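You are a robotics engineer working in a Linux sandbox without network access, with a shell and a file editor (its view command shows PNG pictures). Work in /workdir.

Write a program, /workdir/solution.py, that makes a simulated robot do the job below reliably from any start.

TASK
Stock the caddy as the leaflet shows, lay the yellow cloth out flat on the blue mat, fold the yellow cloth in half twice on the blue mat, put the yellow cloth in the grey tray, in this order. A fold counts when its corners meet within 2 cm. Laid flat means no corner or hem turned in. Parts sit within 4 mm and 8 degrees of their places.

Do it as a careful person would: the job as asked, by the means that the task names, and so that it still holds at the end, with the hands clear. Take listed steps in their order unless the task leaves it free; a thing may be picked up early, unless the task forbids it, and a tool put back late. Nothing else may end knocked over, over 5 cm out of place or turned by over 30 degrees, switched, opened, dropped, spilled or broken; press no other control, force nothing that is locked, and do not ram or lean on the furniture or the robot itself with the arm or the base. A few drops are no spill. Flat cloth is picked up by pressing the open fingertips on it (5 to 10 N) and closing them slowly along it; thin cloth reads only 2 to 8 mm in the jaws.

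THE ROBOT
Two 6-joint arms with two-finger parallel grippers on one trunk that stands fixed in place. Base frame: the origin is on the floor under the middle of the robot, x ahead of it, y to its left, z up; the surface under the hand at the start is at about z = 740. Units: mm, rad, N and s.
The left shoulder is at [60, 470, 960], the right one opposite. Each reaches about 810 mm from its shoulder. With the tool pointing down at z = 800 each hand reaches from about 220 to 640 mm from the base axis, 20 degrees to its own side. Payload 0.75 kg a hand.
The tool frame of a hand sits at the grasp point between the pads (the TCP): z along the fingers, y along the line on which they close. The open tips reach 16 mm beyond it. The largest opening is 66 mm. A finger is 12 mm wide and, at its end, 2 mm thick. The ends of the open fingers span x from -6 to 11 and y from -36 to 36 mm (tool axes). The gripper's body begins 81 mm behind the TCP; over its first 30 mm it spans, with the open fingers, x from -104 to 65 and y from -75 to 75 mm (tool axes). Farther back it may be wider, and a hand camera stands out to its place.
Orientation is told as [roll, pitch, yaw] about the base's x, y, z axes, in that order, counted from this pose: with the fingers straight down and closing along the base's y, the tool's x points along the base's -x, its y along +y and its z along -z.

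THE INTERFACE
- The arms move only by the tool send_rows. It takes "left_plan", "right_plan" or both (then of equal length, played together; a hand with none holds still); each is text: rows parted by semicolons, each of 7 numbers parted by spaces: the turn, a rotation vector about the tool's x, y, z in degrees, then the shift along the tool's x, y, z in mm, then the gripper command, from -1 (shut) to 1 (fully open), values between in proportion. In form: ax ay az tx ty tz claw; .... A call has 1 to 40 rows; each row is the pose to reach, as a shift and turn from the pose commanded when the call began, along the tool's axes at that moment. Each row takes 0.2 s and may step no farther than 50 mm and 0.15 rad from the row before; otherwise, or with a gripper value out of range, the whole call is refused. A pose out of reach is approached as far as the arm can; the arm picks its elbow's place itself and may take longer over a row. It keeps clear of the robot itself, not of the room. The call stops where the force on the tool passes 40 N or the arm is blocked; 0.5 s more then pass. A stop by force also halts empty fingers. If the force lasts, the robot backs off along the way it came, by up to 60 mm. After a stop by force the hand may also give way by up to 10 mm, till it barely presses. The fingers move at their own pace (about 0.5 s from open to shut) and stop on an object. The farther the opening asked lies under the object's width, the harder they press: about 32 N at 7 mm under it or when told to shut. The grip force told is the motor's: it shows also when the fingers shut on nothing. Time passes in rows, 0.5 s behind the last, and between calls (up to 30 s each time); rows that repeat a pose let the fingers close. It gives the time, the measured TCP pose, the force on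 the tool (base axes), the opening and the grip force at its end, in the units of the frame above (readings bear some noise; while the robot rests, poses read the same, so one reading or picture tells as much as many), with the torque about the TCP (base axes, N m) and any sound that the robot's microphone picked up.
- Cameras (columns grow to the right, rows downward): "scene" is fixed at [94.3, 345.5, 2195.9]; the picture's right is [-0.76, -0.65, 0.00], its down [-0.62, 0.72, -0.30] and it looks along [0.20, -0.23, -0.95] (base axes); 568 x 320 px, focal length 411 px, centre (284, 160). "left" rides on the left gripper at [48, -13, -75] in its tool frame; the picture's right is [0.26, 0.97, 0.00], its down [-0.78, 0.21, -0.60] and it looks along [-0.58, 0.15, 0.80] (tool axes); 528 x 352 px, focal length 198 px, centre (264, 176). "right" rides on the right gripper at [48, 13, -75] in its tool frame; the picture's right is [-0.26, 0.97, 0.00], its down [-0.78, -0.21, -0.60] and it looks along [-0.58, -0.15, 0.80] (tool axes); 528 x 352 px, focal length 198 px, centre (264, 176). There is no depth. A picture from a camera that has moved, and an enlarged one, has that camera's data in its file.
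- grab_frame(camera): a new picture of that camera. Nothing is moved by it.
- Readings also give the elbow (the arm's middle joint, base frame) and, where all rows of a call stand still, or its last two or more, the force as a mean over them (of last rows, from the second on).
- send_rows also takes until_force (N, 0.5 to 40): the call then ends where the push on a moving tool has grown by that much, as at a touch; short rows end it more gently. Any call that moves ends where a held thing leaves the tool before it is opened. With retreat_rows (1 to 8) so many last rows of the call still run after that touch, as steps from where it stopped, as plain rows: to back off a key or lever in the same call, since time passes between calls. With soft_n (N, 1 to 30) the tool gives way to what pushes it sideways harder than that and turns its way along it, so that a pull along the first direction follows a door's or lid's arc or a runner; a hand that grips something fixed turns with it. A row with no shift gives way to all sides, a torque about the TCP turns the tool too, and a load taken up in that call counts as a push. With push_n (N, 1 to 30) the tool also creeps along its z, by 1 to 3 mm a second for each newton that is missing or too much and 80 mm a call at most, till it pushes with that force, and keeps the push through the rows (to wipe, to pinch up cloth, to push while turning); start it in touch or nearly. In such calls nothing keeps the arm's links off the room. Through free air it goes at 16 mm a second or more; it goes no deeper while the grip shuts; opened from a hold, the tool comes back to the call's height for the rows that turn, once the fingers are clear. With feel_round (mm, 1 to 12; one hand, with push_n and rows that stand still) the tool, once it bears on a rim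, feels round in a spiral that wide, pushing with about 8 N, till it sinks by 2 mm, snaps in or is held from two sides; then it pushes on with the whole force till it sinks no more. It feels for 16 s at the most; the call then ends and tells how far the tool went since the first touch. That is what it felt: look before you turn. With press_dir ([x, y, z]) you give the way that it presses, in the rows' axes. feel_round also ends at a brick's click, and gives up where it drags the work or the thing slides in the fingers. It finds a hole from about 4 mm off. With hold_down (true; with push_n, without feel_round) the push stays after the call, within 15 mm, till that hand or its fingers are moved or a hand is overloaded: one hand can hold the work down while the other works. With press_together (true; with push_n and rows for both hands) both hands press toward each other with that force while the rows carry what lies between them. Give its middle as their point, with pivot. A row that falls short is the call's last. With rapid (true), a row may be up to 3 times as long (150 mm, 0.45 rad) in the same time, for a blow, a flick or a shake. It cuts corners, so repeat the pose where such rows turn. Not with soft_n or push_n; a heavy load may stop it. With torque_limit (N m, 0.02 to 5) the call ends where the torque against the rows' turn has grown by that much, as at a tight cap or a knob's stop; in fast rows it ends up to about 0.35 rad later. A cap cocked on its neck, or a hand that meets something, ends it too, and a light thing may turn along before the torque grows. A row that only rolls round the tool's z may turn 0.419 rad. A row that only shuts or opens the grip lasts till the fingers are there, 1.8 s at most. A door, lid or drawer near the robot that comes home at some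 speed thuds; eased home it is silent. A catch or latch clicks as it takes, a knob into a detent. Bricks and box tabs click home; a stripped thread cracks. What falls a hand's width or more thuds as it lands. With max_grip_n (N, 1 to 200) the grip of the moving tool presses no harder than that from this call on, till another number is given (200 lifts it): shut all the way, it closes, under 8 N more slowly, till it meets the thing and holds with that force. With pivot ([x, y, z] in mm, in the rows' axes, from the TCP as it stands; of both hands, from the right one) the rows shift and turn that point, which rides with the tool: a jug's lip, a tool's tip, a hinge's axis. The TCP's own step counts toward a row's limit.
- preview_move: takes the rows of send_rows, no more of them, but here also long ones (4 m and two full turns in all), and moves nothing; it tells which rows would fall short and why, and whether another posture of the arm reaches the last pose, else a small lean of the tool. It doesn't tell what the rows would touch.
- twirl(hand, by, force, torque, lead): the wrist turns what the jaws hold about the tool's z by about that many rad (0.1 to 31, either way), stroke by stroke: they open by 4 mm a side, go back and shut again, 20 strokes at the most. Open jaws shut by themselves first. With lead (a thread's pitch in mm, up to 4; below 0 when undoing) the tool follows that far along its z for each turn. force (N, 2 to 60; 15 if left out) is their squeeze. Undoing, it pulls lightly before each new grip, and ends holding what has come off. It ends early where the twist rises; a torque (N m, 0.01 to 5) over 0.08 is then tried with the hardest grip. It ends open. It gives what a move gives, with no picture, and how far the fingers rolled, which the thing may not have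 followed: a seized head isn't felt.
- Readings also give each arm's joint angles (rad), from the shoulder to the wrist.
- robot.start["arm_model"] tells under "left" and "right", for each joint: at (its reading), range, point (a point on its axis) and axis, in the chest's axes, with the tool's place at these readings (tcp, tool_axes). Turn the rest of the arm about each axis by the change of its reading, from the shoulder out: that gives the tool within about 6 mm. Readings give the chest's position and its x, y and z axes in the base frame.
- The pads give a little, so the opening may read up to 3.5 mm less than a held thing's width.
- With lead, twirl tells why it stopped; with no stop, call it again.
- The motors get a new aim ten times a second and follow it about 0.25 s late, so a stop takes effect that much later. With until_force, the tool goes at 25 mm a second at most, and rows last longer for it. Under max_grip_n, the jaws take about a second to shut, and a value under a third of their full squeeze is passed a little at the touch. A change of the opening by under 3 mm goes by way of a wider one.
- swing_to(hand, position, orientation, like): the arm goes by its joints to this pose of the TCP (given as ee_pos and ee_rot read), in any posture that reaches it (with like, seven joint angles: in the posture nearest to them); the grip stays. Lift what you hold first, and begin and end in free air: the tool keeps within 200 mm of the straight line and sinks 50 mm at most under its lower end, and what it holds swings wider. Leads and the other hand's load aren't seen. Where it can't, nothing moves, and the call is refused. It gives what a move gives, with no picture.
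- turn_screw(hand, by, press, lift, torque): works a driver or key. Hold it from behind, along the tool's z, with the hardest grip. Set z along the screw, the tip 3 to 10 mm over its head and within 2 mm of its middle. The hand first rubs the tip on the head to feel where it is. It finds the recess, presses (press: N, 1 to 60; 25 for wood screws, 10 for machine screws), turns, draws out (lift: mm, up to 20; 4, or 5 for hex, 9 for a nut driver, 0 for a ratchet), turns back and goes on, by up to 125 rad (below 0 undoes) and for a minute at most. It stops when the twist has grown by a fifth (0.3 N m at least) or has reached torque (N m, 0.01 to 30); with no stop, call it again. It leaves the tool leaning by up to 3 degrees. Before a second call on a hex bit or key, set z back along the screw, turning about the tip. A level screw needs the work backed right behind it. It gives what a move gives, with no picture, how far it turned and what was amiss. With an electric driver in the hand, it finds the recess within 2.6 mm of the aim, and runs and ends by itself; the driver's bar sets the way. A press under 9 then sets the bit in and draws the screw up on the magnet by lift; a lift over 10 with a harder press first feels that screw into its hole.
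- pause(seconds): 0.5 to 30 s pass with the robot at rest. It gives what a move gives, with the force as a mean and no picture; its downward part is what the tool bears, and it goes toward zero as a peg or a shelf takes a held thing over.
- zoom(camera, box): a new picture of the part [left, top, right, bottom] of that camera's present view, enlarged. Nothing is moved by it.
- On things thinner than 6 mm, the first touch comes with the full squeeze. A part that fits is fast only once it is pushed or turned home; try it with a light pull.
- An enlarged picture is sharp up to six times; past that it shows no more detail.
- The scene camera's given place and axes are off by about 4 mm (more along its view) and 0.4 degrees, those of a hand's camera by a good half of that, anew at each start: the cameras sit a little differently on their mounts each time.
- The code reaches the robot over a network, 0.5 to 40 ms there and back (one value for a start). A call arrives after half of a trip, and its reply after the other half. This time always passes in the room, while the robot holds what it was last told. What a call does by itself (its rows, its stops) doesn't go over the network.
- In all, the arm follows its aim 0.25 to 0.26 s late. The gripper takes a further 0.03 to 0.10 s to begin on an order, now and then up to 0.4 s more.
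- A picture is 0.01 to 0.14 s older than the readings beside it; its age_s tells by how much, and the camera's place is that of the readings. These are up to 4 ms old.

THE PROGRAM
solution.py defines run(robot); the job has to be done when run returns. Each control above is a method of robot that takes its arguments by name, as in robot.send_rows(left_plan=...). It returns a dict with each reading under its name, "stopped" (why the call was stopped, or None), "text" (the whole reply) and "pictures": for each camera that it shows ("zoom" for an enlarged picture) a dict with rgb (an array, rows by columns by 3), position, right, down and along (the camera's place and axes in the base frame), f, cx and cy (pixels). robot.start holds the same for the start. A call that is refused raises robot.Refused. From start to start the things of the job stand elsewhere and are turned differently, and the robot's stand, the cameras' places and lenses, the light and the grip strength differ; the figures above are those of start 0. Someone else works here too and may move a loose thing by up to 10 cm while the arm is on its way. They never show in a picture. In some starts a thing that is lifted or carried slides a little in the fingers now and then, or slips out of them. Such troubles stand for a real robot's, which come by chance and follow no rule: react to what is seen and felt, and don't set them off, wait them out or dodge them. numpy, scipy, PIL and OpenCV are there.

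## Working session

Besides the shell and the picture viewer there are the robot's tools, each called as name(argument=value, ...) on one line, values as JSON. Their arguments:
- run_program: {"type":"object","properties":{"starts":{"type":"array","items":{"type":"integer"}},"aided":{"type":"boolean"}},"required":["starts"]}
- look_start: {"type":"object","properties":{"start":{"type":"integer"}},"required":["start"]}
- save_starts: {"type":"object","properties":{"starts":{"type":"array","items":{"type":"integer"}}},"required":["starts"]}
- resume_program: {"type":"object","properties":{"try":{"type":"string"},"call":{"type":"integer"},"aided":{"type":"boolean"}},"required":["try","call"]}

Start 0 reads:
time_s: 0.0
left_ee_pos: [355.1, 218.9, 1036.2]
left_ee_rot: [0.009, 0.013, -0.003]
left_contact_force: [0.0, 0.1, -0.1]
left_wrist_torque: [0.04, 0.02, -0.02]
left_finger_gap: 66.0
left_gripper_force: 0.1
left_joint angles: [0.703, 0.106, 0.0, 1.518, 0.002, 1.532, 0.7]
left_elbow: [128.9, 410.9, 1252.1]
right_ee_pos: [326.3, -134.1, 1023.0]
right_ee_rot: [-0.012, 0.009, 0.004]
right_contact_force: [0.3, -0.1, -0.4]
right_wrist_torque: [-0.01, 0.04, -0.01]
right_finger_gap: 66.0
right_gripper_force: 0.0
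right_joint angles: [0.901, 0.25, 0.0, 1.367, 0.0, 1.541, 0.895]
right_elbow: [142.2, -367.1, 1235.9]
chest position: [0.1, 0.1, 960.1]
chest axes: [[1.0, 0.0, 0.0], [0.0, 1.0, 0.0], [0.0, 0.0, 1.0]]
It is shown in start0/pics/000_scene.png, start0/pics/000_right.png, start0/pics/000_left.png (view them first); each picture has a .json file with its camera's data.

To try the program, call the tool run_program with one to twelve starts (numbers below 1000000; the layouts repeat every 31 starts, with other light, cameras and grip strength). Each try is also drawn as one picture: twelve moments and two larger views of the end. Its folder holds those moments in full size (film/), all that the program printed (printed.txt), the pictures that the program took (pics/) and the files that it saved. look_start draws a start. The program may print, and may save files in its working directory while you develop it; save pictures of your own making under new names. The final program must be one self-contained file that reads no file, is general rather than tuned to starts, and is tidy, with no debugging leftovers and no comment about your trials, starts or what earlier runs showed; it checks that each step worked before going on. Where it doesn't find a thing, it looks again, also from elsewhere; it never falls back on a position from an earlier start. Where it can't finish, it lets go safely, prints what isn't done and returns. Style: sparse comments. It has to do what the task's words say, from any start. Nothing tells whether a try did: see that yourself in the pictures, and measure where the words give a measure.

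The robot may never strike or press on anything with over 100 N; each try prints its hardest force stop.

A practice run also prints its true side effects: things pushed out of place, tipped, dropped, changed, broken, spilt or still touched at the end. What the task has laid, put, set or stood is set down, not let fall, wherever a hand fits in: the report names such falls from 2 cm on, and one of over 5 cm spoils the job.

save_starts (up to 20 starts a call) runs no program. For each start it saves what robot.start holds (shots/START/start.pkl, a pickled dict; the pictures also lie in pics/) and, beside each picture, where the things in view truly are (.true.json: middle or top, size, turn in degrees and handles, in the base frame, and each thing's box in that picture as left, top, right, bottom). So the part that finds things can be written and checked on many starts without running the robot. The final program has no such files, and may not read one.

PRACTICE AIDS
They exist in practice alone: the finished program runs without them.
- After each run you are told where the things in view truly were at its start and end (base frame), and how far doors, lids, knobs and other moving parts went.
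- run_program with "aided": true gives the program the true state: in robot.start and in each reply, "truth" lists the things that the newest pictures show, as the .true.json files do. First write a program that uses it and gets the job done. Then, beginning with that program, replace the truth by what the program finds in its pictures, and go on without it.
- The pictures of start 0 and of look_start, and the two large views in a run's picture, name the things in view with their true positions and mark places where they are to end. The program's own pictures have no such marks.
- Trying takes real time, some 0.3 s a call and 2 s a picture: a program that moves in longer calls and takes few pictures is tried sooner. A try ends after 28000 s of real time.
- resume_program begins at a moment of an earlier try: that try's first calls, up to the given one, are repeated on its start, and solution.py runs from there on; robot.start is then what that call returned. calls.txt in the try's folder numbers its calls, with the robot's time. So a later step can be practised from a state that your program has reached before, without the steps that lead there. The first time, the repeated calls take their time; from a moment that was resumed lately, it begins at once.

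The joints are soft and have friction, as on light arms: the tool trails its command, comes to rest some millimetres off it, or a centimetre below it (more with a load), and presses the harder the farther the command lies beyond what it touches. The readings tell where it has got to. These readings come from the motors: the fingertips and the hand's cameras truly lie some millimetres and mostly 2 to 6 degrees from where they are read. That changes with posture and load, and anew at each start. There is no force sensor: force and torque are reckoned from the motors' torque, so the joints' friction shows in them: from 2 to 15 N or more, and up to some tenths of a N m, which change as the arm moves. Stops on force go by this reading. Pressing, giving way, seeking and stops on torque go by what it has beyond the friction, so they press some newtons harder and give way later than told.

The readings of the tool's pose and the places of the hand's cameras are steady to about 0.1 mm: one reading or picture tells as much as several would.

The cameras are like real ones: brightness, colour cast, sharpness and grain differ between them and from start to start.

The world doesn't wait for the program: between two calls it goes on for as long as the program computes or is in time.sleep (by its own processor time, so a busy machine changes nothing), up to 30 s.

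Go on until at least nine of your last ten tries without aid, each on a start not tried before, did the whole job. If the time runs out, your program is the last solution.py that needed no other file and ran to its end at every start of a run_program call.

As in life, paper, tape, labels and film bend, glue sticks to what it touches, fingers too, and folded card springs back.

```bash
cd /workdir; ls -laR . | head -50; cat start0/pics/*.json; nproc; free -g; python3 -c "import cv2, scipy, numpy; print(cv2.__version__, scipy.__version__, numpy.__version__)"; pip list 2>/dev/null
```

```text
.:
total 16
drwxr-xr-x  4 agent agent 4096 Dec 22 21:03 .
drwxr-xr-x 22 root  root  4096 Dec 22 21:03 ..
drwxr-xr-x  2 agent agent 4096 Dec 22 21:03 pics
drwxr-xr-x  3 agent agent 4096 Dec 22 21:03 start0

./pics:
total 8
drwxr-xr-x 2 agent agent 4096 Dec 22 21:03 .
drwxr-xr-x 4 agent agent 4096 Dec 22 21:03 ..

./start0:
total 12
drwxr-xr-x 3 agent agent 4096 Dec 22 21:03 .
drwxr-xr-x 4 agent agent 4096 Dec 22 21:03 ..
drwxr-xr-x 2 agent agent 4096 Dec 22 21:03 pics

./start0/pics:
total 816
drwxr-xr-x 2 agent agent   4096 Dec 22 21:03 .
drwxr-xr-x 3 agent agent   4096 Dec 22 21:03 ..
-rw-r--r-- 1 agent agent    195 Jan  1  1970 000_left.json
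-rw-r--r-- 1 agent agent 262551 Jan  1  1970 000_left.png
-rw-r--r-- 1 agent agent    199 Jan  1  1970 000_right.json
-rw-r--r-- 1 agent agent 235937 Jan  1  1970 000_right.png
-rw-r--r-- 1 agent agent    195 Jan  1  1970 000_scene.json
-rw-r--r-- 1 agent agent 309949 Jan  1  1970 000_scene.png
{"position": [309.1, 206.1, 1111.0], "right": [-0.2535, 0.9673, 0.0103], "down": [0.7834, 0.199, 0.5888], "along": [0.5675, 0.1574, -0.8082], "f": 198.0, "cx": 264.0, "cy": 176.0, "age_s": 0.031}{"position": [279.6, -122.0, 1097.7], "right": [0.2512, 0.9679, -0.0144], "down": [0.7821, -0.1942, 0.5922], "along": [0.5703, -0.1601, -0.8057], "f": 198.0, "cx": 264.0, "cy": 176.0, "age_s": 0.037}{"position": [94.3, 345.5, 2195.9], "right": [-0.7589, -0.6512, 0.0], "down": [-0.6204, 0.723, -0.3038], "along": [0.1978, -0.2306, -0.9527], "f": 411.0, "cx": 284.0, "cy": 160.0, "age_s": 0.107}2
               total        used        free      shared  buff/cache   available
Mem:               3           0           3           0           0           3
Swap:              0           0           0
4.12.0 1.16.1 2.3.5
```

View /workdir/start0/pics/000_scene.png

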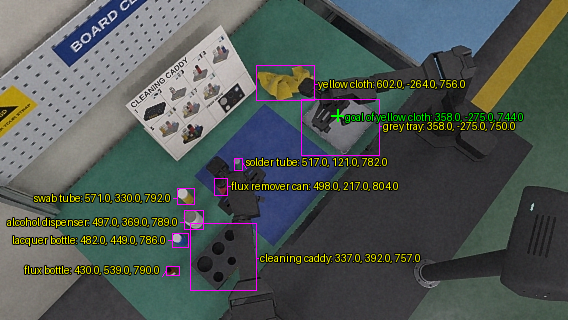

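View /workdir/start0/pics/000_right.png

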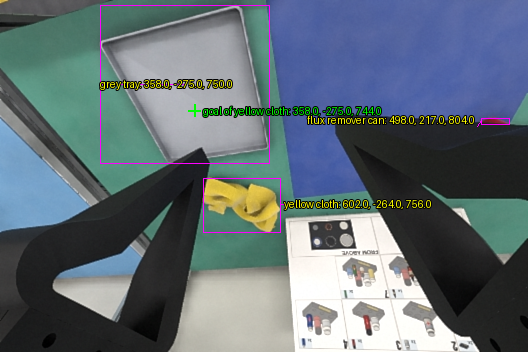

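View /workdir/start0/pics/000_left.png

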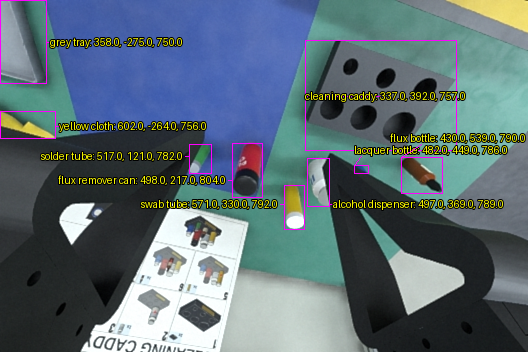

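save_starts(starts=[0,1,2,3,4,5,6,7,8,9,10,11,12,13,14,15,16,17,18,19])

```text
shots/0: start.pkl, pics/000_scene.true.json, pics/000_right.true.json, pics/000_left.true.json
shots/1: start.pkl, pics/000_scene.true.json, pics/000_right.true.json, pics/000_left.true.json
shots/2: start.pkl, pics/000_scene.true.json, pics/000_right.true.json, pics/000_left.true.json
shots/3: start.pkl, pics/000_scene.true.json, pics/000_right.true.json, pics/000_left.true.json
shots/4: start.pkl, pics/000_scene.true.json, pics/000_right.true.json, pics/000_left.true.json
shots/5: start.pkl, pics/000_scene.true.json, pics/000_right.true.json, pics/000_left.true.json
shots/6: start.pkl, pics/000_scene.true.json, pics/000_right.true.json, pics/000_left.true.json
shots/7: start.pkl, pics/000_scene.true.json, pics/000_right.true.json, pics/000_left.true.json
shots/8: start.pkl, pics/000_scene.true.json, pics/000_right.true.json, pics/000_left.true.json
shots/9: start.pkl, pics/000_scene.true.json, pics/000_right.true.json, pics/000_left.true.json
shots/10: start.pkl, pics/000_scene.true.json, pics/000_right.true.json, pics/000_left.true.json
shots/11: start.pkl, pics/000_scene.true.json, pics/000_right.true.json, pics/000_left.true.json
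shots/12: start.pkl, pics/000_scene.true.json, pics/000_right.true.json, pics/000_left.true.json
shots/13: start.pkl, pics/000_scene.true.json, pics/000_right.true.json, pics/000_left.true.json
shots/14: start.pkl, pics/000_scene.true.json, pics/000_right.true.json, pics/000_left.true.json
shots/15: start.pkl, pics/000_scene.true.json, pics/000_right.true.json, pics/000_left.true.json
shots/16: start.pkl, pics/000_scene.true.json, pics/000_right.true.json, pics/000_left.true.json
shots/17: start.pkl, pics/000_scene.true.json, pics/000_right.true.json, pics/000_left.true.json
shots/18: start.pkl, pics/000_scene.true.json, pics/000_right.true.json, pics/000_left.true.json
shots/19: start.pkl, pics/000_scene.true.json, pics/000_right.true.json, pics/000_left.true.json
```

```bash
cd /workdir; ls -R shots/0; cat shots/0/pics/000_scene.true.json; echo; cat shots/0/pics/000_left.true.json; echo; python3 -c "
import pickle
d=pickle.load(open('shots/0/start.pkl','rb'))
for k,v in d.items():
    if k!='pictures': print(k,repr(v))
    else:
        for c,p in v.items(): print(c,{a:(b if a!='rgb' else b.shape) for a,b in p.items()})
"
```

```text
shots/0:
pics
start.pkl

shots/0/pics:
000_left.json
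000_left.png
000_left.true.json
000_right.json
000_right.png
000_right.true.json
000_scene.json
000_scene.png
000_scene.true.json
{"time_s": 0.0, "things": [{"name": "cleaning caddy", "centre": [337.0, 392.0, 757.0], "size": [190.0, 124.0, 34.0], "yaw": -90.0, "tilt": 0, "foot_top_z": [740.0, 774.0], "box": [190, 223, 256, 290]}, {"name": "alcohol dispenser", "centre": [497.0, 369.0, 789.0], "size": [52.0, 52.0, 98.0], "yaw": 37.0, "tilt": 0, "foot_top_z": [740.0, 838.0], "box": [184, 210, 203, 229]}, {"name": "flux remover can", "centre": [498.0, 217.0, 804.0], "size": [42.0, 42.0, 125.0], "yaw": -12.0, "tilt": 0, "foot_top_z": [742.0, 867.0], "box": [214, 178, 227, 195]}, {"name": "lacquer bottle", "centre": [482.0, 449.0, 786.0], "size": [38.0, 38.0, 92.0], "yaw": 27.0, "tilt": 0, "foot_top_z": [740.0, 832.0], "box": [172, 233, 188, 247]}, {"name": "swab tube", "centre": [571.0, 330.0, 792.0], "size": [34.0, 34.0, 104.0], "yaw": 67.0, "tilt": 0, "foot_top_z": [740.0, 844.0], "box": [177, 188, 194, 204]}, {"name": "flux bottle", "centre": [430.0, 539.0, 790.0], "size": [27.0, 27.0, 100.0], "yaw": 180.0, "tilt": 0, "foot_top_z": [740.0, 840.0], "box": [166, 266, 179, 275]}, {"name": "solder tube", "centre": [517.0, 121.0, 782.0], "size": [22.0, 22.0, 80.0], "yaw": 8.0, "tilt": 0, "foot_top_z": [742.0, 822.0], "box": [234, 158, 242, 170]}, {"name": "yellow cloth", "centre": [602.0, -264.0, 756.0], "corners": [[521.0, -316.0, 747.0], [588.0, -356.0, 744.0], [731.0, -220.0, 741.0], [621.0, -170.0, 769.0]], "top_z": 792.0, "own_corners": [[558.0, -303.0, 741.0], [620.0, -352.0, 751.0], [721.0, -196.0, 741.0], [554.0, -226.0, 747.0]], "lies_open": 0.27, "box": [256, 65, 314, 100]}, {"name": "blue mat", "top": [425.0, 60.0, 742.0], "size": [390.0, 390.0], "yaw": -90.0}, {"name":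 "clean tray", "top": [358.0, -275.0, 744.0], "size": [209.0, 209.0], "yaw": -90.0}, {"name": "grey tray", "centre": [358.0, -275.0, 750.0], "size": [215.0, 215.0, 20.0], "yaw": -90.0, "tilt": 0, "foot_top_z": [740.0, 760.0], "box": [301, 99, 379, 155]}]}
{"time_s": 0.0, "things": [{"name": "cleaning caddy", "centre": [337.0, 392.0, 757.0], "size": [190.0, 124.0, 34.0], "yaw": -90.0, "tilt": 0, "foot_top_z": [740.0, 774.0], "box": [305, 40, 456, 150]}, {"name": "alcohol dispenser", "centre": [497.0, 369.0, 789.0], "size": [52.0, 52.0, 98.0], "yaw": 37.0, "tilt": 0, "foot_top_z": [740.0, 838.0], "box": [307, 158, 329, 206]}, {"name": "flux remover can", "centre": [498.0, 217.0, 804.0], "size": [42.0, 42.0, 125.0], "yaw": -12.0, "tilt": 0, "foot_top_z": [742.0, 867.0], "box": [232, 143, 262, 197]}, {"name": "lacquer bottle", "centre": [482.0, 449.0, 786.0], "size": [38.0, 38.0, 92.0], "yaw": 27.0, "tilt": 0, "foot_top_z": [740.0, 832.0], "box": [354, 165, 368, 173]}, {"name": "swab tube", "centre": [571.0, 330.0, 792.0], "size": [34.0, 34.0, 104.0], "yaw": 67.0, "tilt": 0, "foot_top_z": [740.0, 844.0], "box": [284, 185, 304, 229]}, {"name": "flux bottle", "centre": [430.0, 539.0, 790.0], "size": [27.0, 27.0, 100.0], "yaw": 180.0, "tilt": 0, "foot_top_z": [740.0, 840.0], "box": [401, 157, 442, 193]}, {"name": "solder tube", "centre": [517.0, 121.0, 782.0], "size": [22.0, 22.0, 80.0], "yaw": 8.0, "tilt": 0, "foot_top_z": [742.0, 822.0], "box": [189, 144, 211, 173]}, {"name": "yellow cloth", "centre": [602.0, -264.0, 756.0], "corners": [[521.0, -316.0, 747.0], [588.0, -356.0, 744.0], [731.0, -220.0, 741.0], [621.0, -170.0, 769.0]], "top_z": 792.0, "own_corners": [[558.0, -303.0, 741.0], [620.0, -352.0, 751.0], [721.0, -196.0, 741.0], [554.0, -226.0, 747.0]], "lies_open": 0.27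, "box": [0, 111, 55, 138]}, {"name": "blue mat", "top": [425.0, 60.0, 742.0], "size": [390.0, 390.0], "yaw": -90.0}, {"name": "clean tray", "top": [358.0, -275.0, 744.0], "size": [209.0, 209.0], "yaw": -90.0}, {"name": "grey tray", "centre": [358.0, -275.0, 750.0], "size": [215.0, 215.0, 20.0], "yaw": -90.0, "tilt": 0, "foot_top_z": [740.0, 760.0], "box": [0, 0, 46, 83]}]}
stopped None
text 'time_s: 0.0\nleft_ee_pos: [355.1, 218.9, 1036.2]\nleft_ee_rot: [0.009, 0.013, -0.003]\nleft_contact_force: [0.0, 0.1, -0.1]\nleft_wrist_torque: [0.04, 0.02, -0.02]\nleft_finger_gap: 66.0\nleft_gripper_force: 0.1\nleft_joint angles: [0.703, 0.106, 0.0, 1.518, 0.002, 1.532, 0.7]\nleft_elbow: [128.9, 410.9, 1252.1]\nright_ee_pos: [326.3, -134.1, 1023.0]\nright_ee_rot: [-0.012, 0.009, 0.004]\nright_contact_force: [0.3, -0.1, -0.4]\nright_wrist_torque: [-0.01, 0.04, -0.01]\nright_finger_gap: 66.0\nright_gripper_force: 0.0\nright_joint angles: [0.901, 0.25, 0.0, 1.367, 0.0, 1.541, 0.895]\nright_elbow: [142.2, -367.1, 1235.9]\nchest position: [0.1, 0.1, 960.1]\nchest axes: [[1.0, 0.0, 0.0], [0.0, 1.0, 0.0], [0.0, 0.0, 1.0]]'
time_s 0.0
left_ee_pos [355.1, 218.9, 1036.2]
left_ee_rot [0.009, 0.013, -0.003]
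left_contact_force [0.0, 0.1, -0.1]
left_wrist_torque [0.04, 0.02, -0.02]
left_finger_gap 66.0
left_gripper_force 0.1
left_joint angles [0.703, 0.106, 0.0, 1.518, 0.002, 1.532, 0.7]
left_elbow [128.9, 410.9, 1252.1]
right_ee_pos [326.3, -134.1, 1023.0]
right_ee_rot [-0.012, 0.009, 0.004]
right_contact_force [0.3, -0.1, -0.4]
right_wrist_torque [-0.01, 0.04, -0.01]
right_finger_gap 66.0
right_gripper_force 0.0
right_joint angles [0.901, 0.25, 0.0, 1.367, 0.0, 1.541, 0.895]
right_elbow [142.2, -367.1, 1235.9]
chest position [0.1, 0.1, 960.1]
chest axes [[1.0, 0.0, 0.0], [0.0, 1.0, 0.0], [0.0, 0.0, 1.0]]
scene {'position': array([  94.3,  345.5, 2195.9]), 'right': array([-0.7589, -0.6512,  0.    ]), 'down': array([-0.6204,  0.723 , -0.3038]), 'along': array([ 0.1978, -0.2306, -0.9527]), 'f': 411.0, 'cx': 284.0, 'cy': 160.0, 'age_s': 0.107, 'rgb': (320, 568, 3)}
right {'position': array([ 279.6, -122. , 1097.7]), 'right': array([ 0.2512,  0.9679, -0.0144]), 'down': array([ 0.7821, -0.1942,  0.5922]), 'along': array([ 0.5703, -0.1601, -0.8057]), 'f': 198.0, 'cx': 264.0, 'cy': 176.0, 'age_s': 0.037, 'rgb': (352, 528, 3)}
left {'position': array([ 309.1,  206.1, 1111. ]), 'right': array([-0.2535,  0.9673,  0.0103]), 'down': array([0.7834, 0.199 , 0.5888]), 'along': array([ 0.5675,  0.1574, -0.8082]), 'f': 198.0, 'cx': 264.0, 'cy': 176.0, 'age_s': 0.031, 'rgb': (352, 528, 3)}
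arm_model {'left': {'at': [0.70354, 0.10594, 0.0, 1.51844, 0.00192, 1.5331, 0.6997], 'range': [[-3.05433, 3.05433], [-1.81514, 1.22173], [0.0, 0.0], [0.03491, 3.10669], [-3.05433, 3.05433], [-1.8326, 2.19911], [-3.05433, 3.05433]], 'point': [[60.0, 470.0, -48.0], [60.0, 470.0, 0.0], [60.0, 470.0, 0.0], [129.3, 411.2, 292.0], [281.6, 282.0, 281.3], [357.8, 217.4, 276.0], [356.4, 218.3, 171.2]], 'axis': [[0.0, 0.0, -1.0], [0.647, 0.7625, 0.0], [0.0, 0.0, 0.0], [0.647, 0.7625, 0.0], [-0.7614, 0.646, 0.0535], [0.6469, 0.7626, -0.002], [0.0133, -0.0087, 0.9999]], 'slides': [False, False, False, False, False, False, False], 'tcp': [355.2, 219.1, 76.2], 'tool_axes': [[-0.9999, 0.0029, 0.0125], [0.003, 1.0, 0.0087], [-0.0125, 0.0087, -0.9999]]}, 'right': {'at': [0.90024, 0.24923, 0.0, 1.36624, 0.00087, 1.5413, 0.89518], 'range': [[-3.05433, 3.05433], [-1.81514, 1.22173], [0.0, 0.0], [0.03491, 3.10669], [-3.05433, 3.05433], [-1.8326, 2.19911], [-3.05433, 3.05433]], 'point': [[60.0, -470.0, -48.1], [60.0, -470.0, 0.0], [60.0, -470.0, 0.0], [141.8, -366.8, 276.0], [266.0, -210.2, 267.1], [328.1, -132.0, 262.6], [327.0, -133.2, 157.9]], 'axis': [[0.0, 0.0, 1.0], [-0.7835, 0.6214, 0.0], [0.0, 0.0, 0.0], [-0.7835, 0.6214, 0.0], [0.6207, 0.7827, -0.0448], [-0.7835, 0.6214, 0.0008], [-0.0102, -0.0115, -0.9999]], 'slides': [False, False, False, False, False, False, False], 'tcp': [326.1, -134.3, 62.9], 'tool_axes': [[-0.9999, -0.0042, 0.0094], [-0.0043, 0.9999, -0.0115], [-0.0094, -0.0115, -0.9999]]}}
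```

```bash
cd /workdir; mkdir -p v; python3 -c "
import cv2,numpy as np
for k in range(2):
    ims=[cv2.imread(f'shots/{i}/pics/000_scene.png') for i in range(k*9,k*9+9)]
    cv2.imwrite(f'v/m{k}.png',np.vstack([np.hstack(ims[j*3:j*3+3]) for j in range(3)]))
"
```

```text
(no output)
```

View /workdir/v/m0.png

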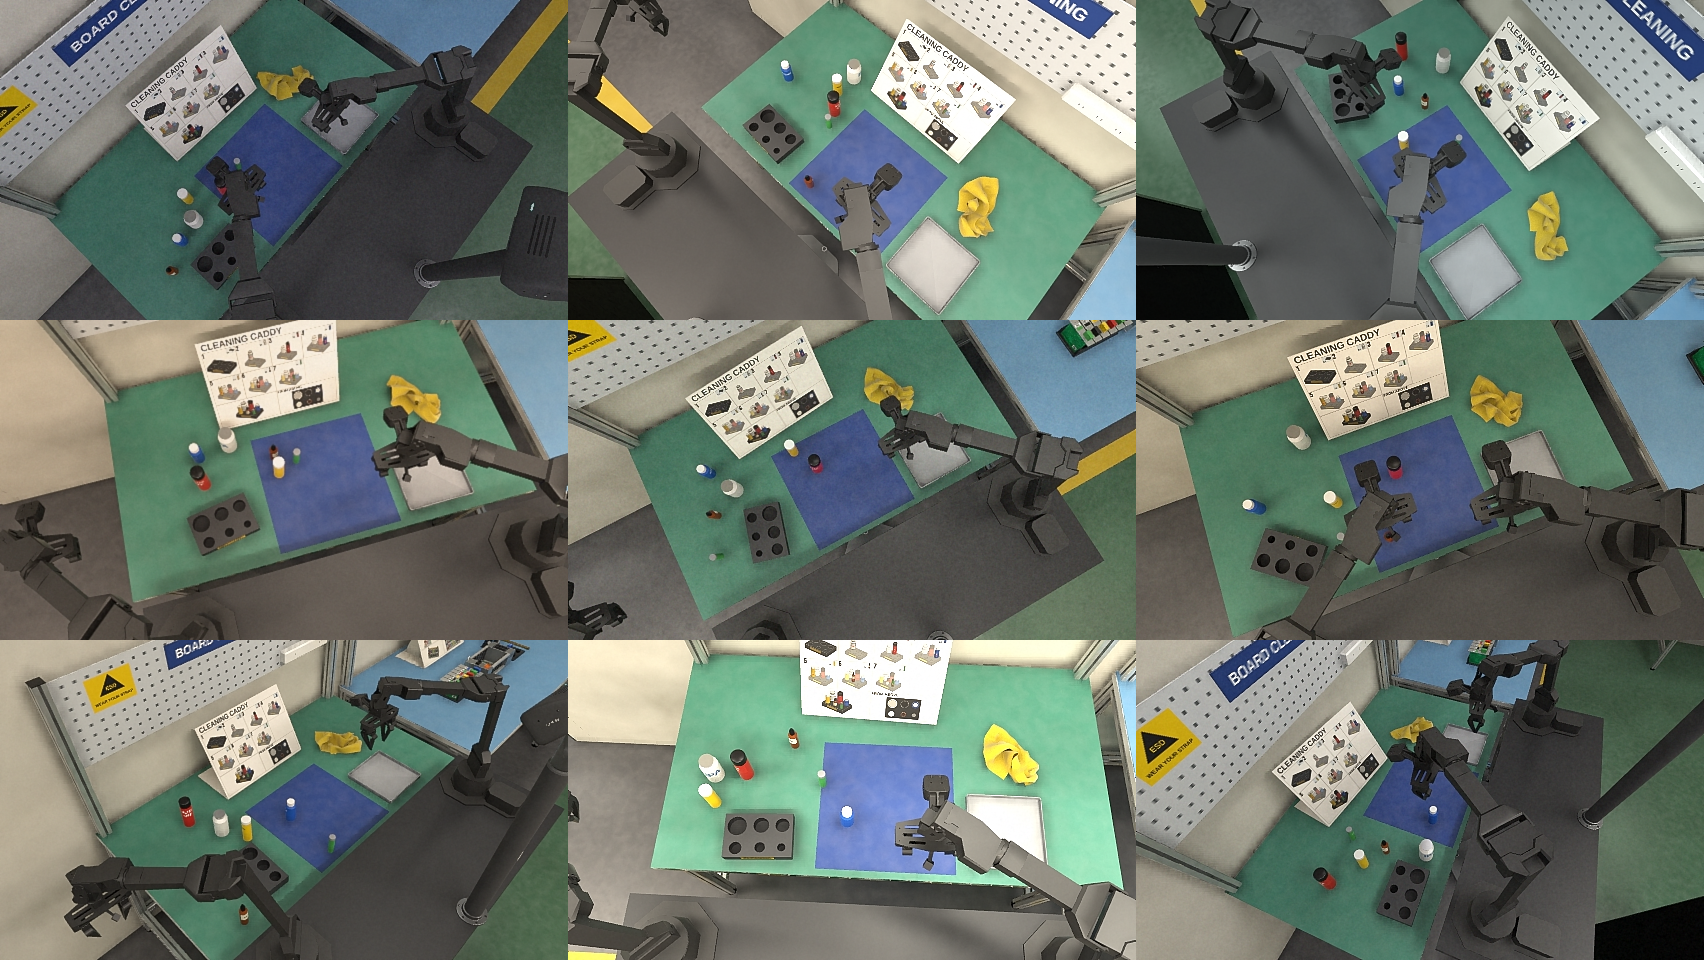

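View /workdir/v/m1.png

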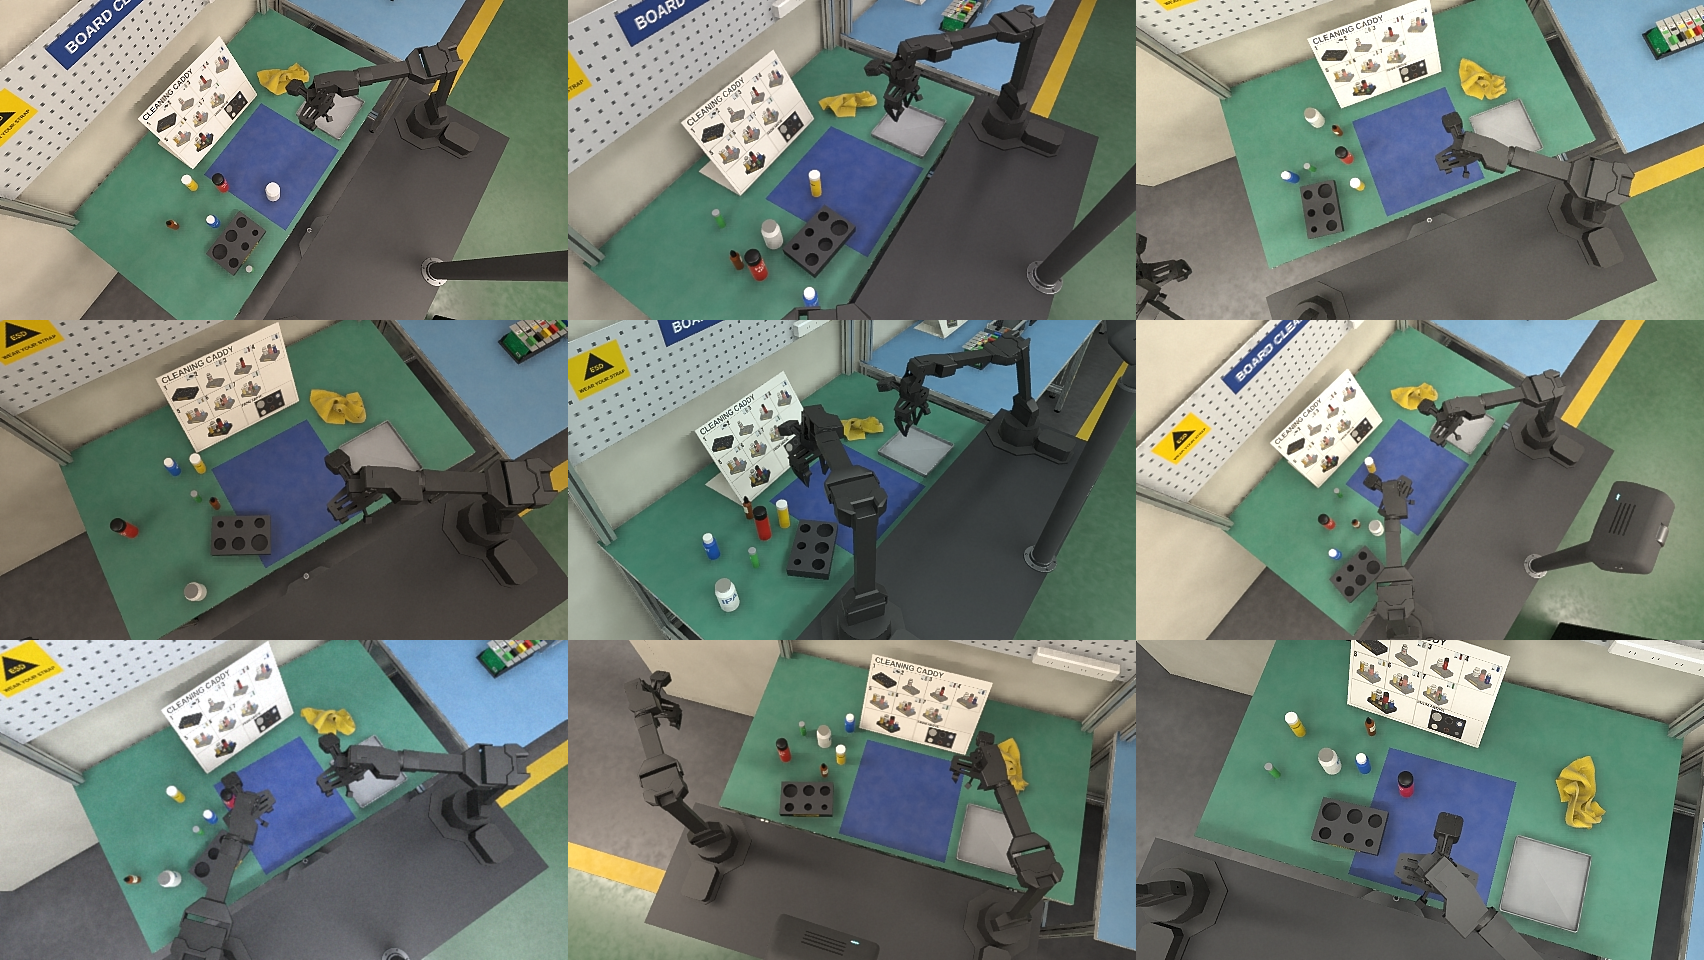

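```bash
cd /workdir; python3 -c "
import json,pickle
for i in range(20):
    T={}
    for c in ['scene','left','right']:
        for t in json.load(open(f'shots/{i}/pics/000_{c}.true.json'))['things']: T[t['name']]=t
    d=pickle.load(open(f'shots/{i}/start.pkl','rb'))
    print('==',i,d['left_ee_pos'],d['right_ee_pos'],d['pictures']['scene']['position'],d['pictures']['scene']['f'],d['pictures']['left']['f'],d['pictures']['right']['f'],d['chest position'])
    for n,t in T.items():
        if n=='yellow cloth': print('  ',n,t['centre'],t['own_corners'],t['top_z'],t['lies_open'])
        elif n!='clean tray': print('  ',n,t.get('centre',t.get('top')),t['size'],t['yaw'])
"
```

```text
== 0 [355.1, 218.9, 1036.2] [326.3, -134.1, 1023.0] [  94.3  345.5 2195.9] 411.0 198.0 198.0 [0.1, 0.1, 960.1]
   cleaning caddy [337.0, 392.0, 757.0] [190.0, 124.0, 34.0] -90.0
   alcohol dispenser [497.0, 369.0, 789.0] [52.0, 52.0, 98.0] 37.0
   flux remover can [498.0, 217.0, 804.0] [42.0, 42.0, 125.0] -12.0
   lacquer bottle [482.0, 449.0, 786.0] [38.0, 38.0, 92.0] 27.0
   swab tube [571.0, 330.0, 792.0] [34.0, 34.0, 104.0] 67.0
   flux bottle [430.0, 539.0, 790.0] [27.0, 27.0, 100.0] 180.0
   solder tube [517.0, 121.0, 782.0] [22.0, 22.0, 80.0] 8.0
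   yellow cloth [602.0, -264.0, 756.0] [[558.0, -303.0, 741.0], [620.0, -352.0, 751.0], [721.0, -196.0, 741.0], [554.0, -226.0, 747.0]] 792.0 0.27
   blue mat [425.0, 60.0, 742.0] [390.0, 390.0] -90.0
   grey tray [358.0, -275.0, 750.0] [215.0, 215.0, 20.0] -90.0
== 1 [333.8, 708.0, 1040.0] [323.3, -140.8, 1054.0] [ 187.4 -237.5 1923.4] 354.4 198.0 198.0 [-0.0, 0.1, 960.0]
   cleaning caddy [369.0, 323.0, 757.0] [190.0, 124.0, 34.0] -94.0
   alcohol dispenser [740.0, 273.0, 789.0] [52.0, 52.0, 98.0] 45.0
   flux remover can [587.0, 228.0, 802.0] [42.0, 42.0, 125.0] 25.0
   lacquer bottle [573.0, 460.0, 786.0] [38.0, 38.0, 92.0] -50.0
   swab tube [653.0, 276.0, 792.0] [34.0, 34.0, 104.0] 6.0
   flux bottle [327.0, 96.0, 792.0] [27.0, 27.0, 100.0] 149.0
   solder tube [531.0, 203.0, 780.0] [22.0, 22.0, 80.0] 97.0
   yellow cloth [639.0, -377.0, 756.0] [[586.0, -391.0, 740.0], [625.0, -458.0, 751.0], [759.0, -335.0, 741.0], [601.0, -328.0, 741.0]] 794.0 0.28
   blue mat [475.0, -40.0, 742.0] [390.0, 390.0] -90.0
   grey tray [408.0, -375.0, 750.0] [215.0, 215.0, 20.0] -90.0
== 2 [332.3, 119.2, 1047.7] [310.7, -167.6, 1082.3] [ 219.7 -312.2 1860.4] 331.2 198.0 198.0 [0.0, -0.1, 960.1]
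   cleaning caddy [329.0, 331.0, 757.0] [190.0, 124.0, 34.0] 68.0
   alcohol dispenser [696.0, 247.0, 789.0] [52.0, 52.0, 98.0] 134.0
   flux remover can [594.0, 375.0, 802.0] [42.0, 42.0, 125.0] 178.0
   lacquer bottle [501.0, 252.0, 786.0] [38.0, 38.0, 92.0] 137.0
   swab tube [397.0, 54.0, 794.0] [34.0, 34.0, 104.0] 54.0
   flux bottle [547.0, 146.0, 790.0] [27.0, 27.0, 100.0] -110.0
   solder tube [556.0, -46.0, 782.0] [22.0, 22.0, 80.0] -19.0
   yellow cloth [630.0, -455.0, 755.0] [[589.0, -497.0, 740.0], [644.0, -541.0, 755.0], [694.0, -354.0, 741.0], [585.0, -426.0, 741.0]] 792.0 0.25
   blue mat [425.0, -90.0, 742.0] [390.0, 390.0] -90.0
   grey tray [358.0, -425.0, 750.0] [215.0, 215.0, 20.0] -90.0
== 3 [322.1, 718.9, 988.9] [328.8, -127.3, 1005.1] [  77.2  234.4 1930.5] 386.5 198.0 198.0 [0.0, 0.1, 960.0]
   cleaning caddy [363.0, 351.0, 757.0] [190.0, 124.0, 34.0] -80.0
   alcohol dispenser [622.0, 277.0, 789.0] [52.0, 52.0, 98.0] -150.0
   flux remover can [510.0, 383.0, 802.0] [42.0, 42.0, 125.0] -119.0
   lacquer bottle [603.0, 381.0, 786.0] [38.0, 38.0, 92.0] 161.0
   swab tube [482.0, 142.0, 794.0] [34.0, 34.0, 104.0] 99.0
   flux bottle [541.0, 144.0, 792.0] [27.0, 27.0, 100.0] -13.0
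   solder tube [509.0, 77.0, 782.0] [22.0, 22.0, 80.0] 125.0
   yellow cloth [604.0, -382.0, 755.0] [[565.0, -408.0, 741.0], [613.0, -458.0, 752.0], [699.0, -316.0, 741.0], [566.0, -328.0, 741.0]] 790.0 0.25
   blue mat [425.0, 10.0, 742.0] [390.0, 390.0] -90.0
   grey tray [358.0, -325.0, 750.0] [215.0, 215.0, 20.0] -90.0
== 4 [318.9, 725.1, 1061.3] [379.8, -170.9, 990.3] [ 204.    92.5 1967.3] 341.8 198.0 198.0 [0.0, -0.2, 960.1]
   cleaning caddy [374.0, 337.0, 757.0] [190.0, 124.0, 34.0] 165.0
   alcohol dispenser [565.0, 371.0, 789.0] [52.0, 52.0, 98.0] 138.0
   flux remover can [499.0, 73.0, 804.0] [42.0, 42.0, 125.0] -145.0
   lacquer bottle [665.0, 427.0, 786.0] [38.0, 38.0, 92.0] 6.0
   swab tube [592.0, 122.0, 794.0] [34.0, 34.0, 104.0] 33.0
   flux bottle [512.0, 468.0, 790.0] [27.0, 27.0, 100.0] 99.0
   solder tube [377.0, 516.0, 780.0] [22.0, 22.0, 80.0] 145.0
   yellow cloth [623.0, -309.0, 756.0] [[560.0, -326.0, 740.0], [611.0, -393.0, 744.0], [731.0, -256.0, 741.0], [582.0, -265.0, 744.0]] 795.0 0.27
   blue mat [425.0, 10.0, 742.0] [390.0, 390.0] -90.0
   grey tray [358.0, -325.0, 750.0] [215.0, 215.0, 20.0] -90.0
== 5 [331.3, 121.7, 1016.5] [261.6, -122.2, 1087.9] [ 213.6   83.6 1887.5] 374.6 198.0 198.0 [0.0, -0.0, 960.0]
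   cleaning caddy [367.0, 436.0, 757.0] [190.0, 124.0, 34.0] 53.0
   alcohol dispenser [705.0, 297.0, 789.0] [52.0, 52.0, 98.0] 32.0
   flux remover can [502.0, 52.0, 804.0] [42.0, 42.0, 125.0] 62.0
   lacquer bottle [544.0, 485.0, 786.0] [38.0, 38.0, 92.0] -158.0
   swab tube [477.0, 256.0, 792.0] [34.0, 34.0, 104.0] -101.0
   flux bottle [316.0, 139.0, 792.0] [27.0, 27.0, 100.0] 50.0
   solder tube [364.0, 266.0, 780.0] [22.0, 22.0, 80.0] 18.0
   yellow cloth [591.0, -340.0, 755.0] [[544.0, -354.0, 741.0], [600.0, -426.0, 754.0], [704.0, -302.0, 741.0], [555.0, -282.0, 741.0]] 789.0 0.26
   blue mat [425.0, 10.0, 742.0] [390.0, 390.0] -90.0
   grey tray [358.0, -325.0, 750.0] [215.0, 215.0, 20.0] -90.0
== 6 [414.1, 769.4, 975.4] [309.4, -170.4, 1075.1] [-269.6  841.1 1988.6] 439.6 198.0 198.0 [0.1, 0.1, 960.1]
   cleaning caddy [384.0, 315.0, 757.0] [190.0, 124.0, 34.0] 178.0
   alcohol dispenser [609.0, 276.0, 789.0] [52.0, 52.0, 98.0] 121.0
   flux remover can [726.0, 336.0, 802.0] [42.0, 42.0, 125.0] -114.0
   lacquer bottle [476.0, 54.0, 788.0] [38.0, 38.0, 92.0] 116.0
   swab tube [520.0, 231.0, 792.0] [34.0, 34.0, 104.0] 147.0
   flux bottle [282.0, 458.0, 790.0] [27.0, 27.0, 100.0] -61.0
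   solder tube [268.0, 65.0, 782.0] [22.0, 22.0, 80.0] -11.0
   yellow cloth [624.0, -411.0, 756.0] [[578.0, -442.0, 741.0], [622.0, -503.0, 754.0], [723.0, -362.0, 741.0], [593.0, -348.0, 741.0]] 798.0 0.31
   blue mat [425.0, -40.0, 742.0] [390.0, 390.0] -90.0
   grey tray [358.0, -375.0, 750.0] [215.0, 215.0, 20.0] -90.0
== 7 [322.0, 719.4, 992.4] [268.5, -104.6, 1064.6] [  45.7   41.3 1950. ] 439.6 198.0 198.0 [0.0, -0.0, 960.1]
   cleaning caddy [359.0, 316.0, 757.0] [190.0, 124.0, 34.0] -87.0
   alcohol dispenser [547.0, 471.0, 789.0] [52.0, 52.0, 98.0] -64.0
   flux remover can [554.0, 378.0, 802.0] [42.0, 42.0, 125.0] -152.0
   lacquer bottle [420.0, 73.0, 788.0] [38.0, 38.0, 92.0] 95.0
   swab tube [459.0, 458.0, 792.0] [34.0, 34.0, 104.0] 124.0
   flux bottle [657.0, 245.0, 790.0] [27.0, 27.0, 100.0] -150.0
   solder tube [531.0, 150.0, 782.0] [22.0, 22.0, 80.0] 100.0
   yellow cloth [631.0, -414.0, 756.0] [[585.0, -442.0, 741.0], [670.0, -465.0, 741.0], [722.0, -345.0, 741.0], [572.0, -383.0, 743.0]] 795.0 0.27
   blue mat [475.0, -40.0, 742.0] [390.0, 390.0] -90.0
   grey tray [408.0, -375.0, 750.0] [215.0, 215.0, 20.0] -90.0
== 8 [348.3, 231.0, 1051.7] [280.0, -67.4, 1073.3] [ 195.6  668.2 1704.6] 265.9 198.0 198.0 [0.0, -0.0, 960.1]
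   cleaning caddy [336.0, 476.0, 757.0] [190.0, 124.0, 34.0] 92.0
   alcohol dispenser [316.0, 318.0, 789.0] [52.0, 52.0, 98.0] -122.0
   flux remover can [595.0, 546.0, 802.0] [42.0, 42.0, 125.0] 164.0
   lacquer bottle [344.0, 171.0, 788.0] [38.0, 38.0, 92.0] -24.0
   swab tube [516.0, 437.0, 792.0] [34.0, 34.0, 104.0] 65.0
   flux bottle [462.0, 361.0, 790.0] [27.0, 27.0, 100.0] 146.0
   solder tube [607.0, 359.0, 780.0] [22.0, 22.0, 80.0] -56.0
   yellow cloth [603.0, -288.0, 756.0] [[571.0, -327.0, 741.0], [630.0, -373.0, 752.0], [687.0, -198.0, 741.0], [543.0, -255.0, 741.0]] 792.0 0.27
   blue mat [425.0, 60.0, 742.0] [390.0, 390.0] -90.0
   grey tray [358.0, -275.0, 750.0] [215.0, 215.0, 20.0] -90.0
== 9 [336.3, 703.8, 1005.6] [380.1, -171.2, 988.2] [ 193.7  294.1 1956.8] 319.6 198.0 198.0 [0.1, -0.0, 960.1]
   cleaning caddy [401.0, 291.0, 757.0] [190.0, 124.0, 34.0] -92.0
   alcohol dispenser [396.0, 68.0, 791.0] [52.0, 52.0, 98.0] 51.0
   flux remover can [572.0, 153.0, 804.0] [42.0, 42.0, 125.0] -66.0
   lacquer bottle [513.0, 280.0, 786.0] [38.0, 38.0, 92.0] -71.0
   swab tube [672.0, 216.0, 792.0] [34.0, 34.0, 104.0] -172.0
   flux bottle [628.0, 372.0, 790.0] [27.0, 27.0, 100.0] 51.0
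   solder tube [305.0, 337.0, 780.0] [22.0, 22.0, 80.0] -164.0
   yellow cloth [645.0, -401.0, 755.0] [[603.0, -435.0, 741.0], [652.0, -484.0, 757.0], [743.0, -327.0, 741.0], [595.0, -361.0, 741.0]] 794.0 0.28
   blue mat [475.0, -40.0, 742.0] [390.0, 390.0] -90.0
   grey tray [408.0, -375.0, 750.0] [215.0, 215.0, 20.0] -90.0
== 10 [345.7, 695.1, 1063.9] [315.1, -159.2, 1038.8] [  10.9  593.1 1798.2] 379.1 198.0 198.0 [0.1, -0.1, 960.1]
   cleaning caddy [376.0, 188.0, 758.0] [190.0, 124.0, 34.0] 84.0
   alcohol dispenser [496.0, 259.0, 789.0] [52.0, 52.0, 98.0] 85.0
   flux remover can [465.0, 361.0, 802.0] [42.0, 42.0, 125.0] -80.0
   lacquer bottle [290.0, 352.0, 786.0] [38.0, 38.0, 92.0] -48.0
   swab tube [489.0, 48.0, 794.0] [34.0, 34.0, 104.0] 156.0
   flux bottle [532.0, 374.0, 790.0] [27.0, 27.0, 100.0] 36.0
   solder tube [670.0, 302.0, 780.0] [22.0, 22.0, 80.0] 67.0
   yellow cloth [617.0, -385.0, 755.0] [[570.0, -421.0, 740.0], [638.0, -447.0, 741.0], [705.0, -300.0, 741.0], [569.0, -328.0, 741.0]] 794.0 0.27
   blue mat [425.0, -40.0, 742.0] [390.0, 390.0] -90.0
   grey tray [358.0, -375.0, 750.0] [215.0, 215.0, 20.0] -90.0
== 11 [327.1, 715.4, 1038.5] [331.3, -120.3, 1016.1] [ 205.2   51.3 1984.8] 336.1 198.0 198.0 [0.1, -0.0, 959.9]
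   cleaning caddy [391.0, 364.0, 757.0] [190.0, 124.0, 34.0] 171.0
   alcohol dispenser [719.0, 277.0, 789.0] [52.0, 52.0, 98.0] -162.0
   flux remover can [537.0, 216.0, 802.0] [42.0, 42.0, 125.0] 12.0
   lacquer bottle [538.0, 428.0, 786.0] [38.0, 38.0, 92.0] 158.0
   swab tube [422.0, 209.0, 792.0] [34.0, 34.0, 104.0] 158.0
   flux bottle [644.0, 214.0, 790.0] [27.0, 27.0, 100.0] 168.0
   solder tube [545.0, 351.0, 780.0] [22.0, 22.0, 80.0] 97.0
   yellow cloth [622.0, -383.0, 756.0] [[563.0, -408.0, 741.0], [620.0, -468.0, 752.0], [736.0, -325.0, 741.0], [566.0, -347.0, 742.0]] 795.0 0.27
   blue mat [475.0, -40.0, 742.0] [390.0, 390.0] -90.0
   grey tray [408.0, -375.0, 750.0] [215.0, 215.0, 20.0] -90.0
== 12 [337.3, 704.0, 1061.2] [270.3, -101.9, 1062.3] [ 157.2  158.5 1963.5] 372.4 198.0 198.0 [0.0, -0.0, 959.9]
   cleaning caddy [408.0, 172.0, 759.0] [190.0, 124.0, 34.0] 61.0
   alcohol dispenser [322.0, 373.0, 789.0] [52.0, 52.0, 98.0] -158.0
   flux remover can [603.0, 479.0, 802.0] [42.0, 42.0, 125.0] -138.0
   lacquer bottle [726.0, 265.0, 786.0] [38.0, 38.0, 92.0] 8.0
   swab tube [688.0, 184.0, 792.0] [34.0, 34.0, 104.0] -128.0
   flux bottle [542.0, 197.0, 790.0] [27.0, 27.0, 100.0] 88.0
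   solder tube [591.0, 240.0, 780.0] [22.0, 22.0, 80.0] 151.0
   yellow cloth [641.0, -370.0, 755.0] [[601.0, -399.0, 741.0], [667.0, -452.0, 753.0], [727.0, -295.0, 741.0], [582.0, -342.0, 746.0]] 795.0 0.28
   blue mat [475.0, -40.0, 742.0] [390.0, 390.0] -90.0
   grey tray [408.0, -375.0, 750.0] [215.0, 215.0, 20.0] -90.0
== 13 [370.6, 271.3, 1029.7] [282.0, -58.3, 1039.6] [-213.4  879.8 1863.8] 439.6 198.0 198.0 [-0.0, 0.0, 959.8]
   cleaning caddy [360.0, 319.0, 758.0] [190.0, 124.0, 34.0] 120.0
   alcohol dispenser [431.0, 597.0, 789.0] [52.0, 52.0, 98.0] -103.0
   flux remover can [525.0, 367.0, 802.0] [42.0, 42.0, 125.0] 30.0
   lacquer bottle [596.0, 516.0, 786.0] [38.0, 38.0, 92.0] 160.0
   swab tube [506.0, 296.0, 792.0] [34.0, 34.0, 104.0] 72.0
   flux bottle [621.0, 342.0, 790.0] [27.0, 27.0, 100.0] 119.0
   solder tube [465.0, 464.0, 780.0] [22.0, 22.0, 80.0] 126.0
   yellow cloth [608.0, -252.0, 756.0] [[563.0, -282.0, 741.0], [618.0, -332.0, 752.0], [685.0, -167.0, 741.0], [555.0, -216.0, 741.0]] 794.0 0.26
   blue mat [425.0, 60.0, 742.0] [390.0, 390.0] -90.0
   grey tray [358.0, -275.0, 750.0] [215.0, 215.0, 20.0] -90.0
== 14 [325.4, 135.6, 1002.7] [319.8, -149.0, 1067.3] [  81.5  339.8 2204.7] 355.2 198.0 198.0 [-0.1, -0.1, 960.1]
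   cleaning caddy [335.0, 417.0, 757.0] [190.0, 124.0, 34.0] 80.0
   alcohol dispenser [383.0, 232.0, 789.0] [52.0, 52.0, 98.0] -150.0
   flux remover can [557.0, 330.0, 802.0] [42.0, 42.0, 125.0] -53.0
   lacquer bottle [452.0, 410.0, 786.0] [38.0, 38.0, 92.0] -99.0
   swab tube [566.0, 34.0, 794.0] [34.0, 34.0, 104.0] 178.0
   flux bottle [463.0, 266.0, 790.0] [27.0, 27.0, 100.0] -80.0
   solder tube [603.0, 207.0, 780.0] [22.0, 22.0, 80.0] -58.0
   yellow cloth [613.0, -383.0, 758.0] [[576.0, -414.0, 741.0], [634.0, -458.0, 743.0], [700.0, -308.0, 741.0], [555.0, -353.0, 746.0]] 806.0 0.27
   blue mat [425.0, -40.0, 742.0] [390.0, 390.0] -90.0
   grey tray [358.0, -375.0, 750.0] [215.0, 215.0, 20.0] -90.0
== 15 [389.1, 149.6, 960.7] [332.1, -118.2, 1014.8] [ 167.4  169.9 1913.9] 323.9 198.0 198.0 [-0.0, 0.1, 960.0]
   cleaning caddy [358.0, 317.0, 757.0] [190.0, 124.0, 34.0] -68.0
   alcohol dispenser [390.0, 488.0, 789.0] [52.0, 52.0, 98.0] 31.0
   flux remover can [523.0, 178.0, 804.0] [42.0, 42.0, 125.0] -161.0
   lacquer bottle [506.0, 268.0, 786.0] [38.0, 38.0, 92.0] -18.0
   swab tube [640.0, 334.0, 792.0] [34.0, 34.0, 104.0] -123.0
   flux bottle [454.0, 598.0, 790.0] [27.0, 27.0, 100.0] 30.0
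   solder tube [484.0, 328.0, 780.0] [22.0, 22.0, 80.0] -32.0
   yellow cloth [599.0, -329.0, 757.0] [[559.0, -355.0, 740.0], [624.0, -394.0, 754.0], [691.0, -233.0, 741.0], [550.0, -306.0, 744.0]] 805.0 0.22
   blue mat [425.0, 10.0, 742.0] [390.0, 390.0] -90.0
   grey tray [358.0, -325.0, 750.0] [215.0, 215.0, 20.0] -90.0
   leaflet [790.0, 3.0, 873.0] [420.0, 193.0, 265.0] -84.0
== 16 [345.8, 693.6, 1041.7] [424.6, -257.5, 1021.9] [-148.3  -41.5 2273.5] 439.6 198.0 198.0 [0.1, -0.1, 960.1]
   cleaning caddy [317.0, 251.0, 757.0] [190.0, 124.0, 34.0] -75.0
   alcohol dispenser [565.0, 259.0, 789.0] [52.0, 52.0, 98.0] 25.0
   flux remover can [462.0, 382.0, 802.0] [42.0, 42.0, 125.0] -111.0
   lacquer bottle [647.0, 182.0, 786.0] [38.0, 38.0, 92.0] -179.0
   swab tube [506.0, 176.0, 792.0] [34.0, 34.0, 104.0] -67.0
   flux bottle [435.0, 220.0, 790.0] [27.0, 27.0, 100.0] 11.0
   solder tube [576.0, 348.0, 780.0] [22.0, 22.0, 80.0] 5.0
   yellow cloth [633.0, -447.0, 753.0] [[576.0, -455.0, 740.0], [606.0, -524.0, 748.0], [757.0, -414.0, 741.0], [594.0, -411.0, 744.0]] 790.0 0.27
   blue mat [425.0, -90.0, 742.0] [390.0, 390.0] -90.0
   grey tray [358.0, -425.0, 750.0] [215.0, 215.0, 20.0] -90.0
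   leaflet [755.0, -62.0, 873.0] [420.0, 193.0, 265.0] -90.0
== 17 [359.5, 675.1, 1051.8] [259.4, -127.8, 1075.2] [ 184.5 -108.9 1976.8] 439.6 198.0 198.0 [-0.1, 0.1, 960.0]
   cleaning caddy [357.0, 138.0, 758.0] [190.0, 124.0, 34.0] -87.0
   alcohol dispenser [517.0, 249.0, 789.0] [52.0, 52.0, 98.0] 45.0
   flux remover can [506.0, 17.0, 804.0] [42.0, 42.0, 125.0] -148.0
   lacquer bottle [538.0, 156.0, 786.0] [38.0, 38.0, 92.0] 132.0
   swab tube [593.0, 377.0, 792.0] [34.0, 34.0, 104.0] -51.0
   flux bottle [653.0, 171.0, 790.0] [27.0, 27.0, 100.0] 33.0
   solder tube [446.0, 397.0, 780.0] [22.0, 22.0, 80.0] -171.0
   yellow cloth [620.0, -470.0, 755.0] [[562.0, -480.0, 741.0], [601.0, -548.0, 754.0], [741.0, -442.0, 741.0], [598.0, -423.0, 741.0]] 793.0 0.26
   blue mat [425.0, -90.0, 742.0] [390.0, 390.0] -90.0
== 18 [319.0, 151.7, 1049.6] [267.2, -109.0, 1064.8] [ 176.8   41.6 1866.3] 380.3 198.0 198.0 [-0.1, 0.2, 960.0]
   cleaning caddy [408.0, 450.0, 757.0] [190.0, 124.0, 34.0] -71.0
   alcohol dispenser [630.0, 523.0, 789.0] [52.0, 52.0, 98.0] -150.0
   flux remover can [704.0, 309.0, 802.0] [42.0, 42.0, 125.0] -93.0
   lacquer bottle [317.0, 261.0, 786.0] [38.0, 38.0, 92.0] 11.0
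   swab tube [417.0, 99.0, 794.0] [34.0, 34.0, 104.0] -24.0
   flux bottle [531.0, 101.0, 792.0] [27.0, 27.0, 100.0] -18.0
   solder tube [769.0, 362.0, 780.0] [22.0, 22.0, 80.0] -66.0
   yellow cloth [599.0, -358.0, 756.0] [[551.0, -399.0, 740.0], [622.0, -437.0, 750.0], [680.0, -252.0, 741.0], [541.0, -348.0, 746.0]] 797.0 0.27
   blue mat [425.0, 10.0, 742.0] [390.0, 390.0] -90.0
   grey tray [358.0, -325.0, 750.0] [215.0, 215.0, 20.0] -90.0
== 19 [423.8, 758.4, 1009.5] [316.7, -156.7, 1024.0] [ 167.1  160.9 2022.4] 317.2 198.0 198.0 [0.1, -0.1, 959.9]
   cleaning caddy [357.0, 193.0, 758.0] [190.0, 124.0, 34.0] -90.0
   alcohol dispenser [500.0, 233.0, 789.0] [52.0, 52.0, 98.0] 21.0
   flux remover can [635.0, 296.0, 802.0] [42.0, 42.0, 125.0] -80.0
   lacquer bottle [515.0, 157.0, 786.0] [38.0, 38.0, 92.0] -180.0
   swab tube [470.0, 350.0, 792.0] [34.0, 34.0, 104.0] -146.0
   flux bottle [602.0, 183.0, 790.0] [27.0, 27.0, 100.0] -152.0
   solder tube [331.0, 401.0, 780.0] [22.0, 22.0, 80.0] 126.0
   yellow cloth [579.0, -457.0, 755.0] [[561.0, -506.0, 741.0], [599.0, -540.0, 755.0], [650.0, -356.0, 741.0], [531.0, -438.0, 741.0]] 793.0 0.26
   blue mat [425.0, -90.0, 742.0] [390.0, 390.0] -90.0
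   grey tray [358.0, -425.0, 750.0] [215.0, 215.0, 20.0] -90.0
```

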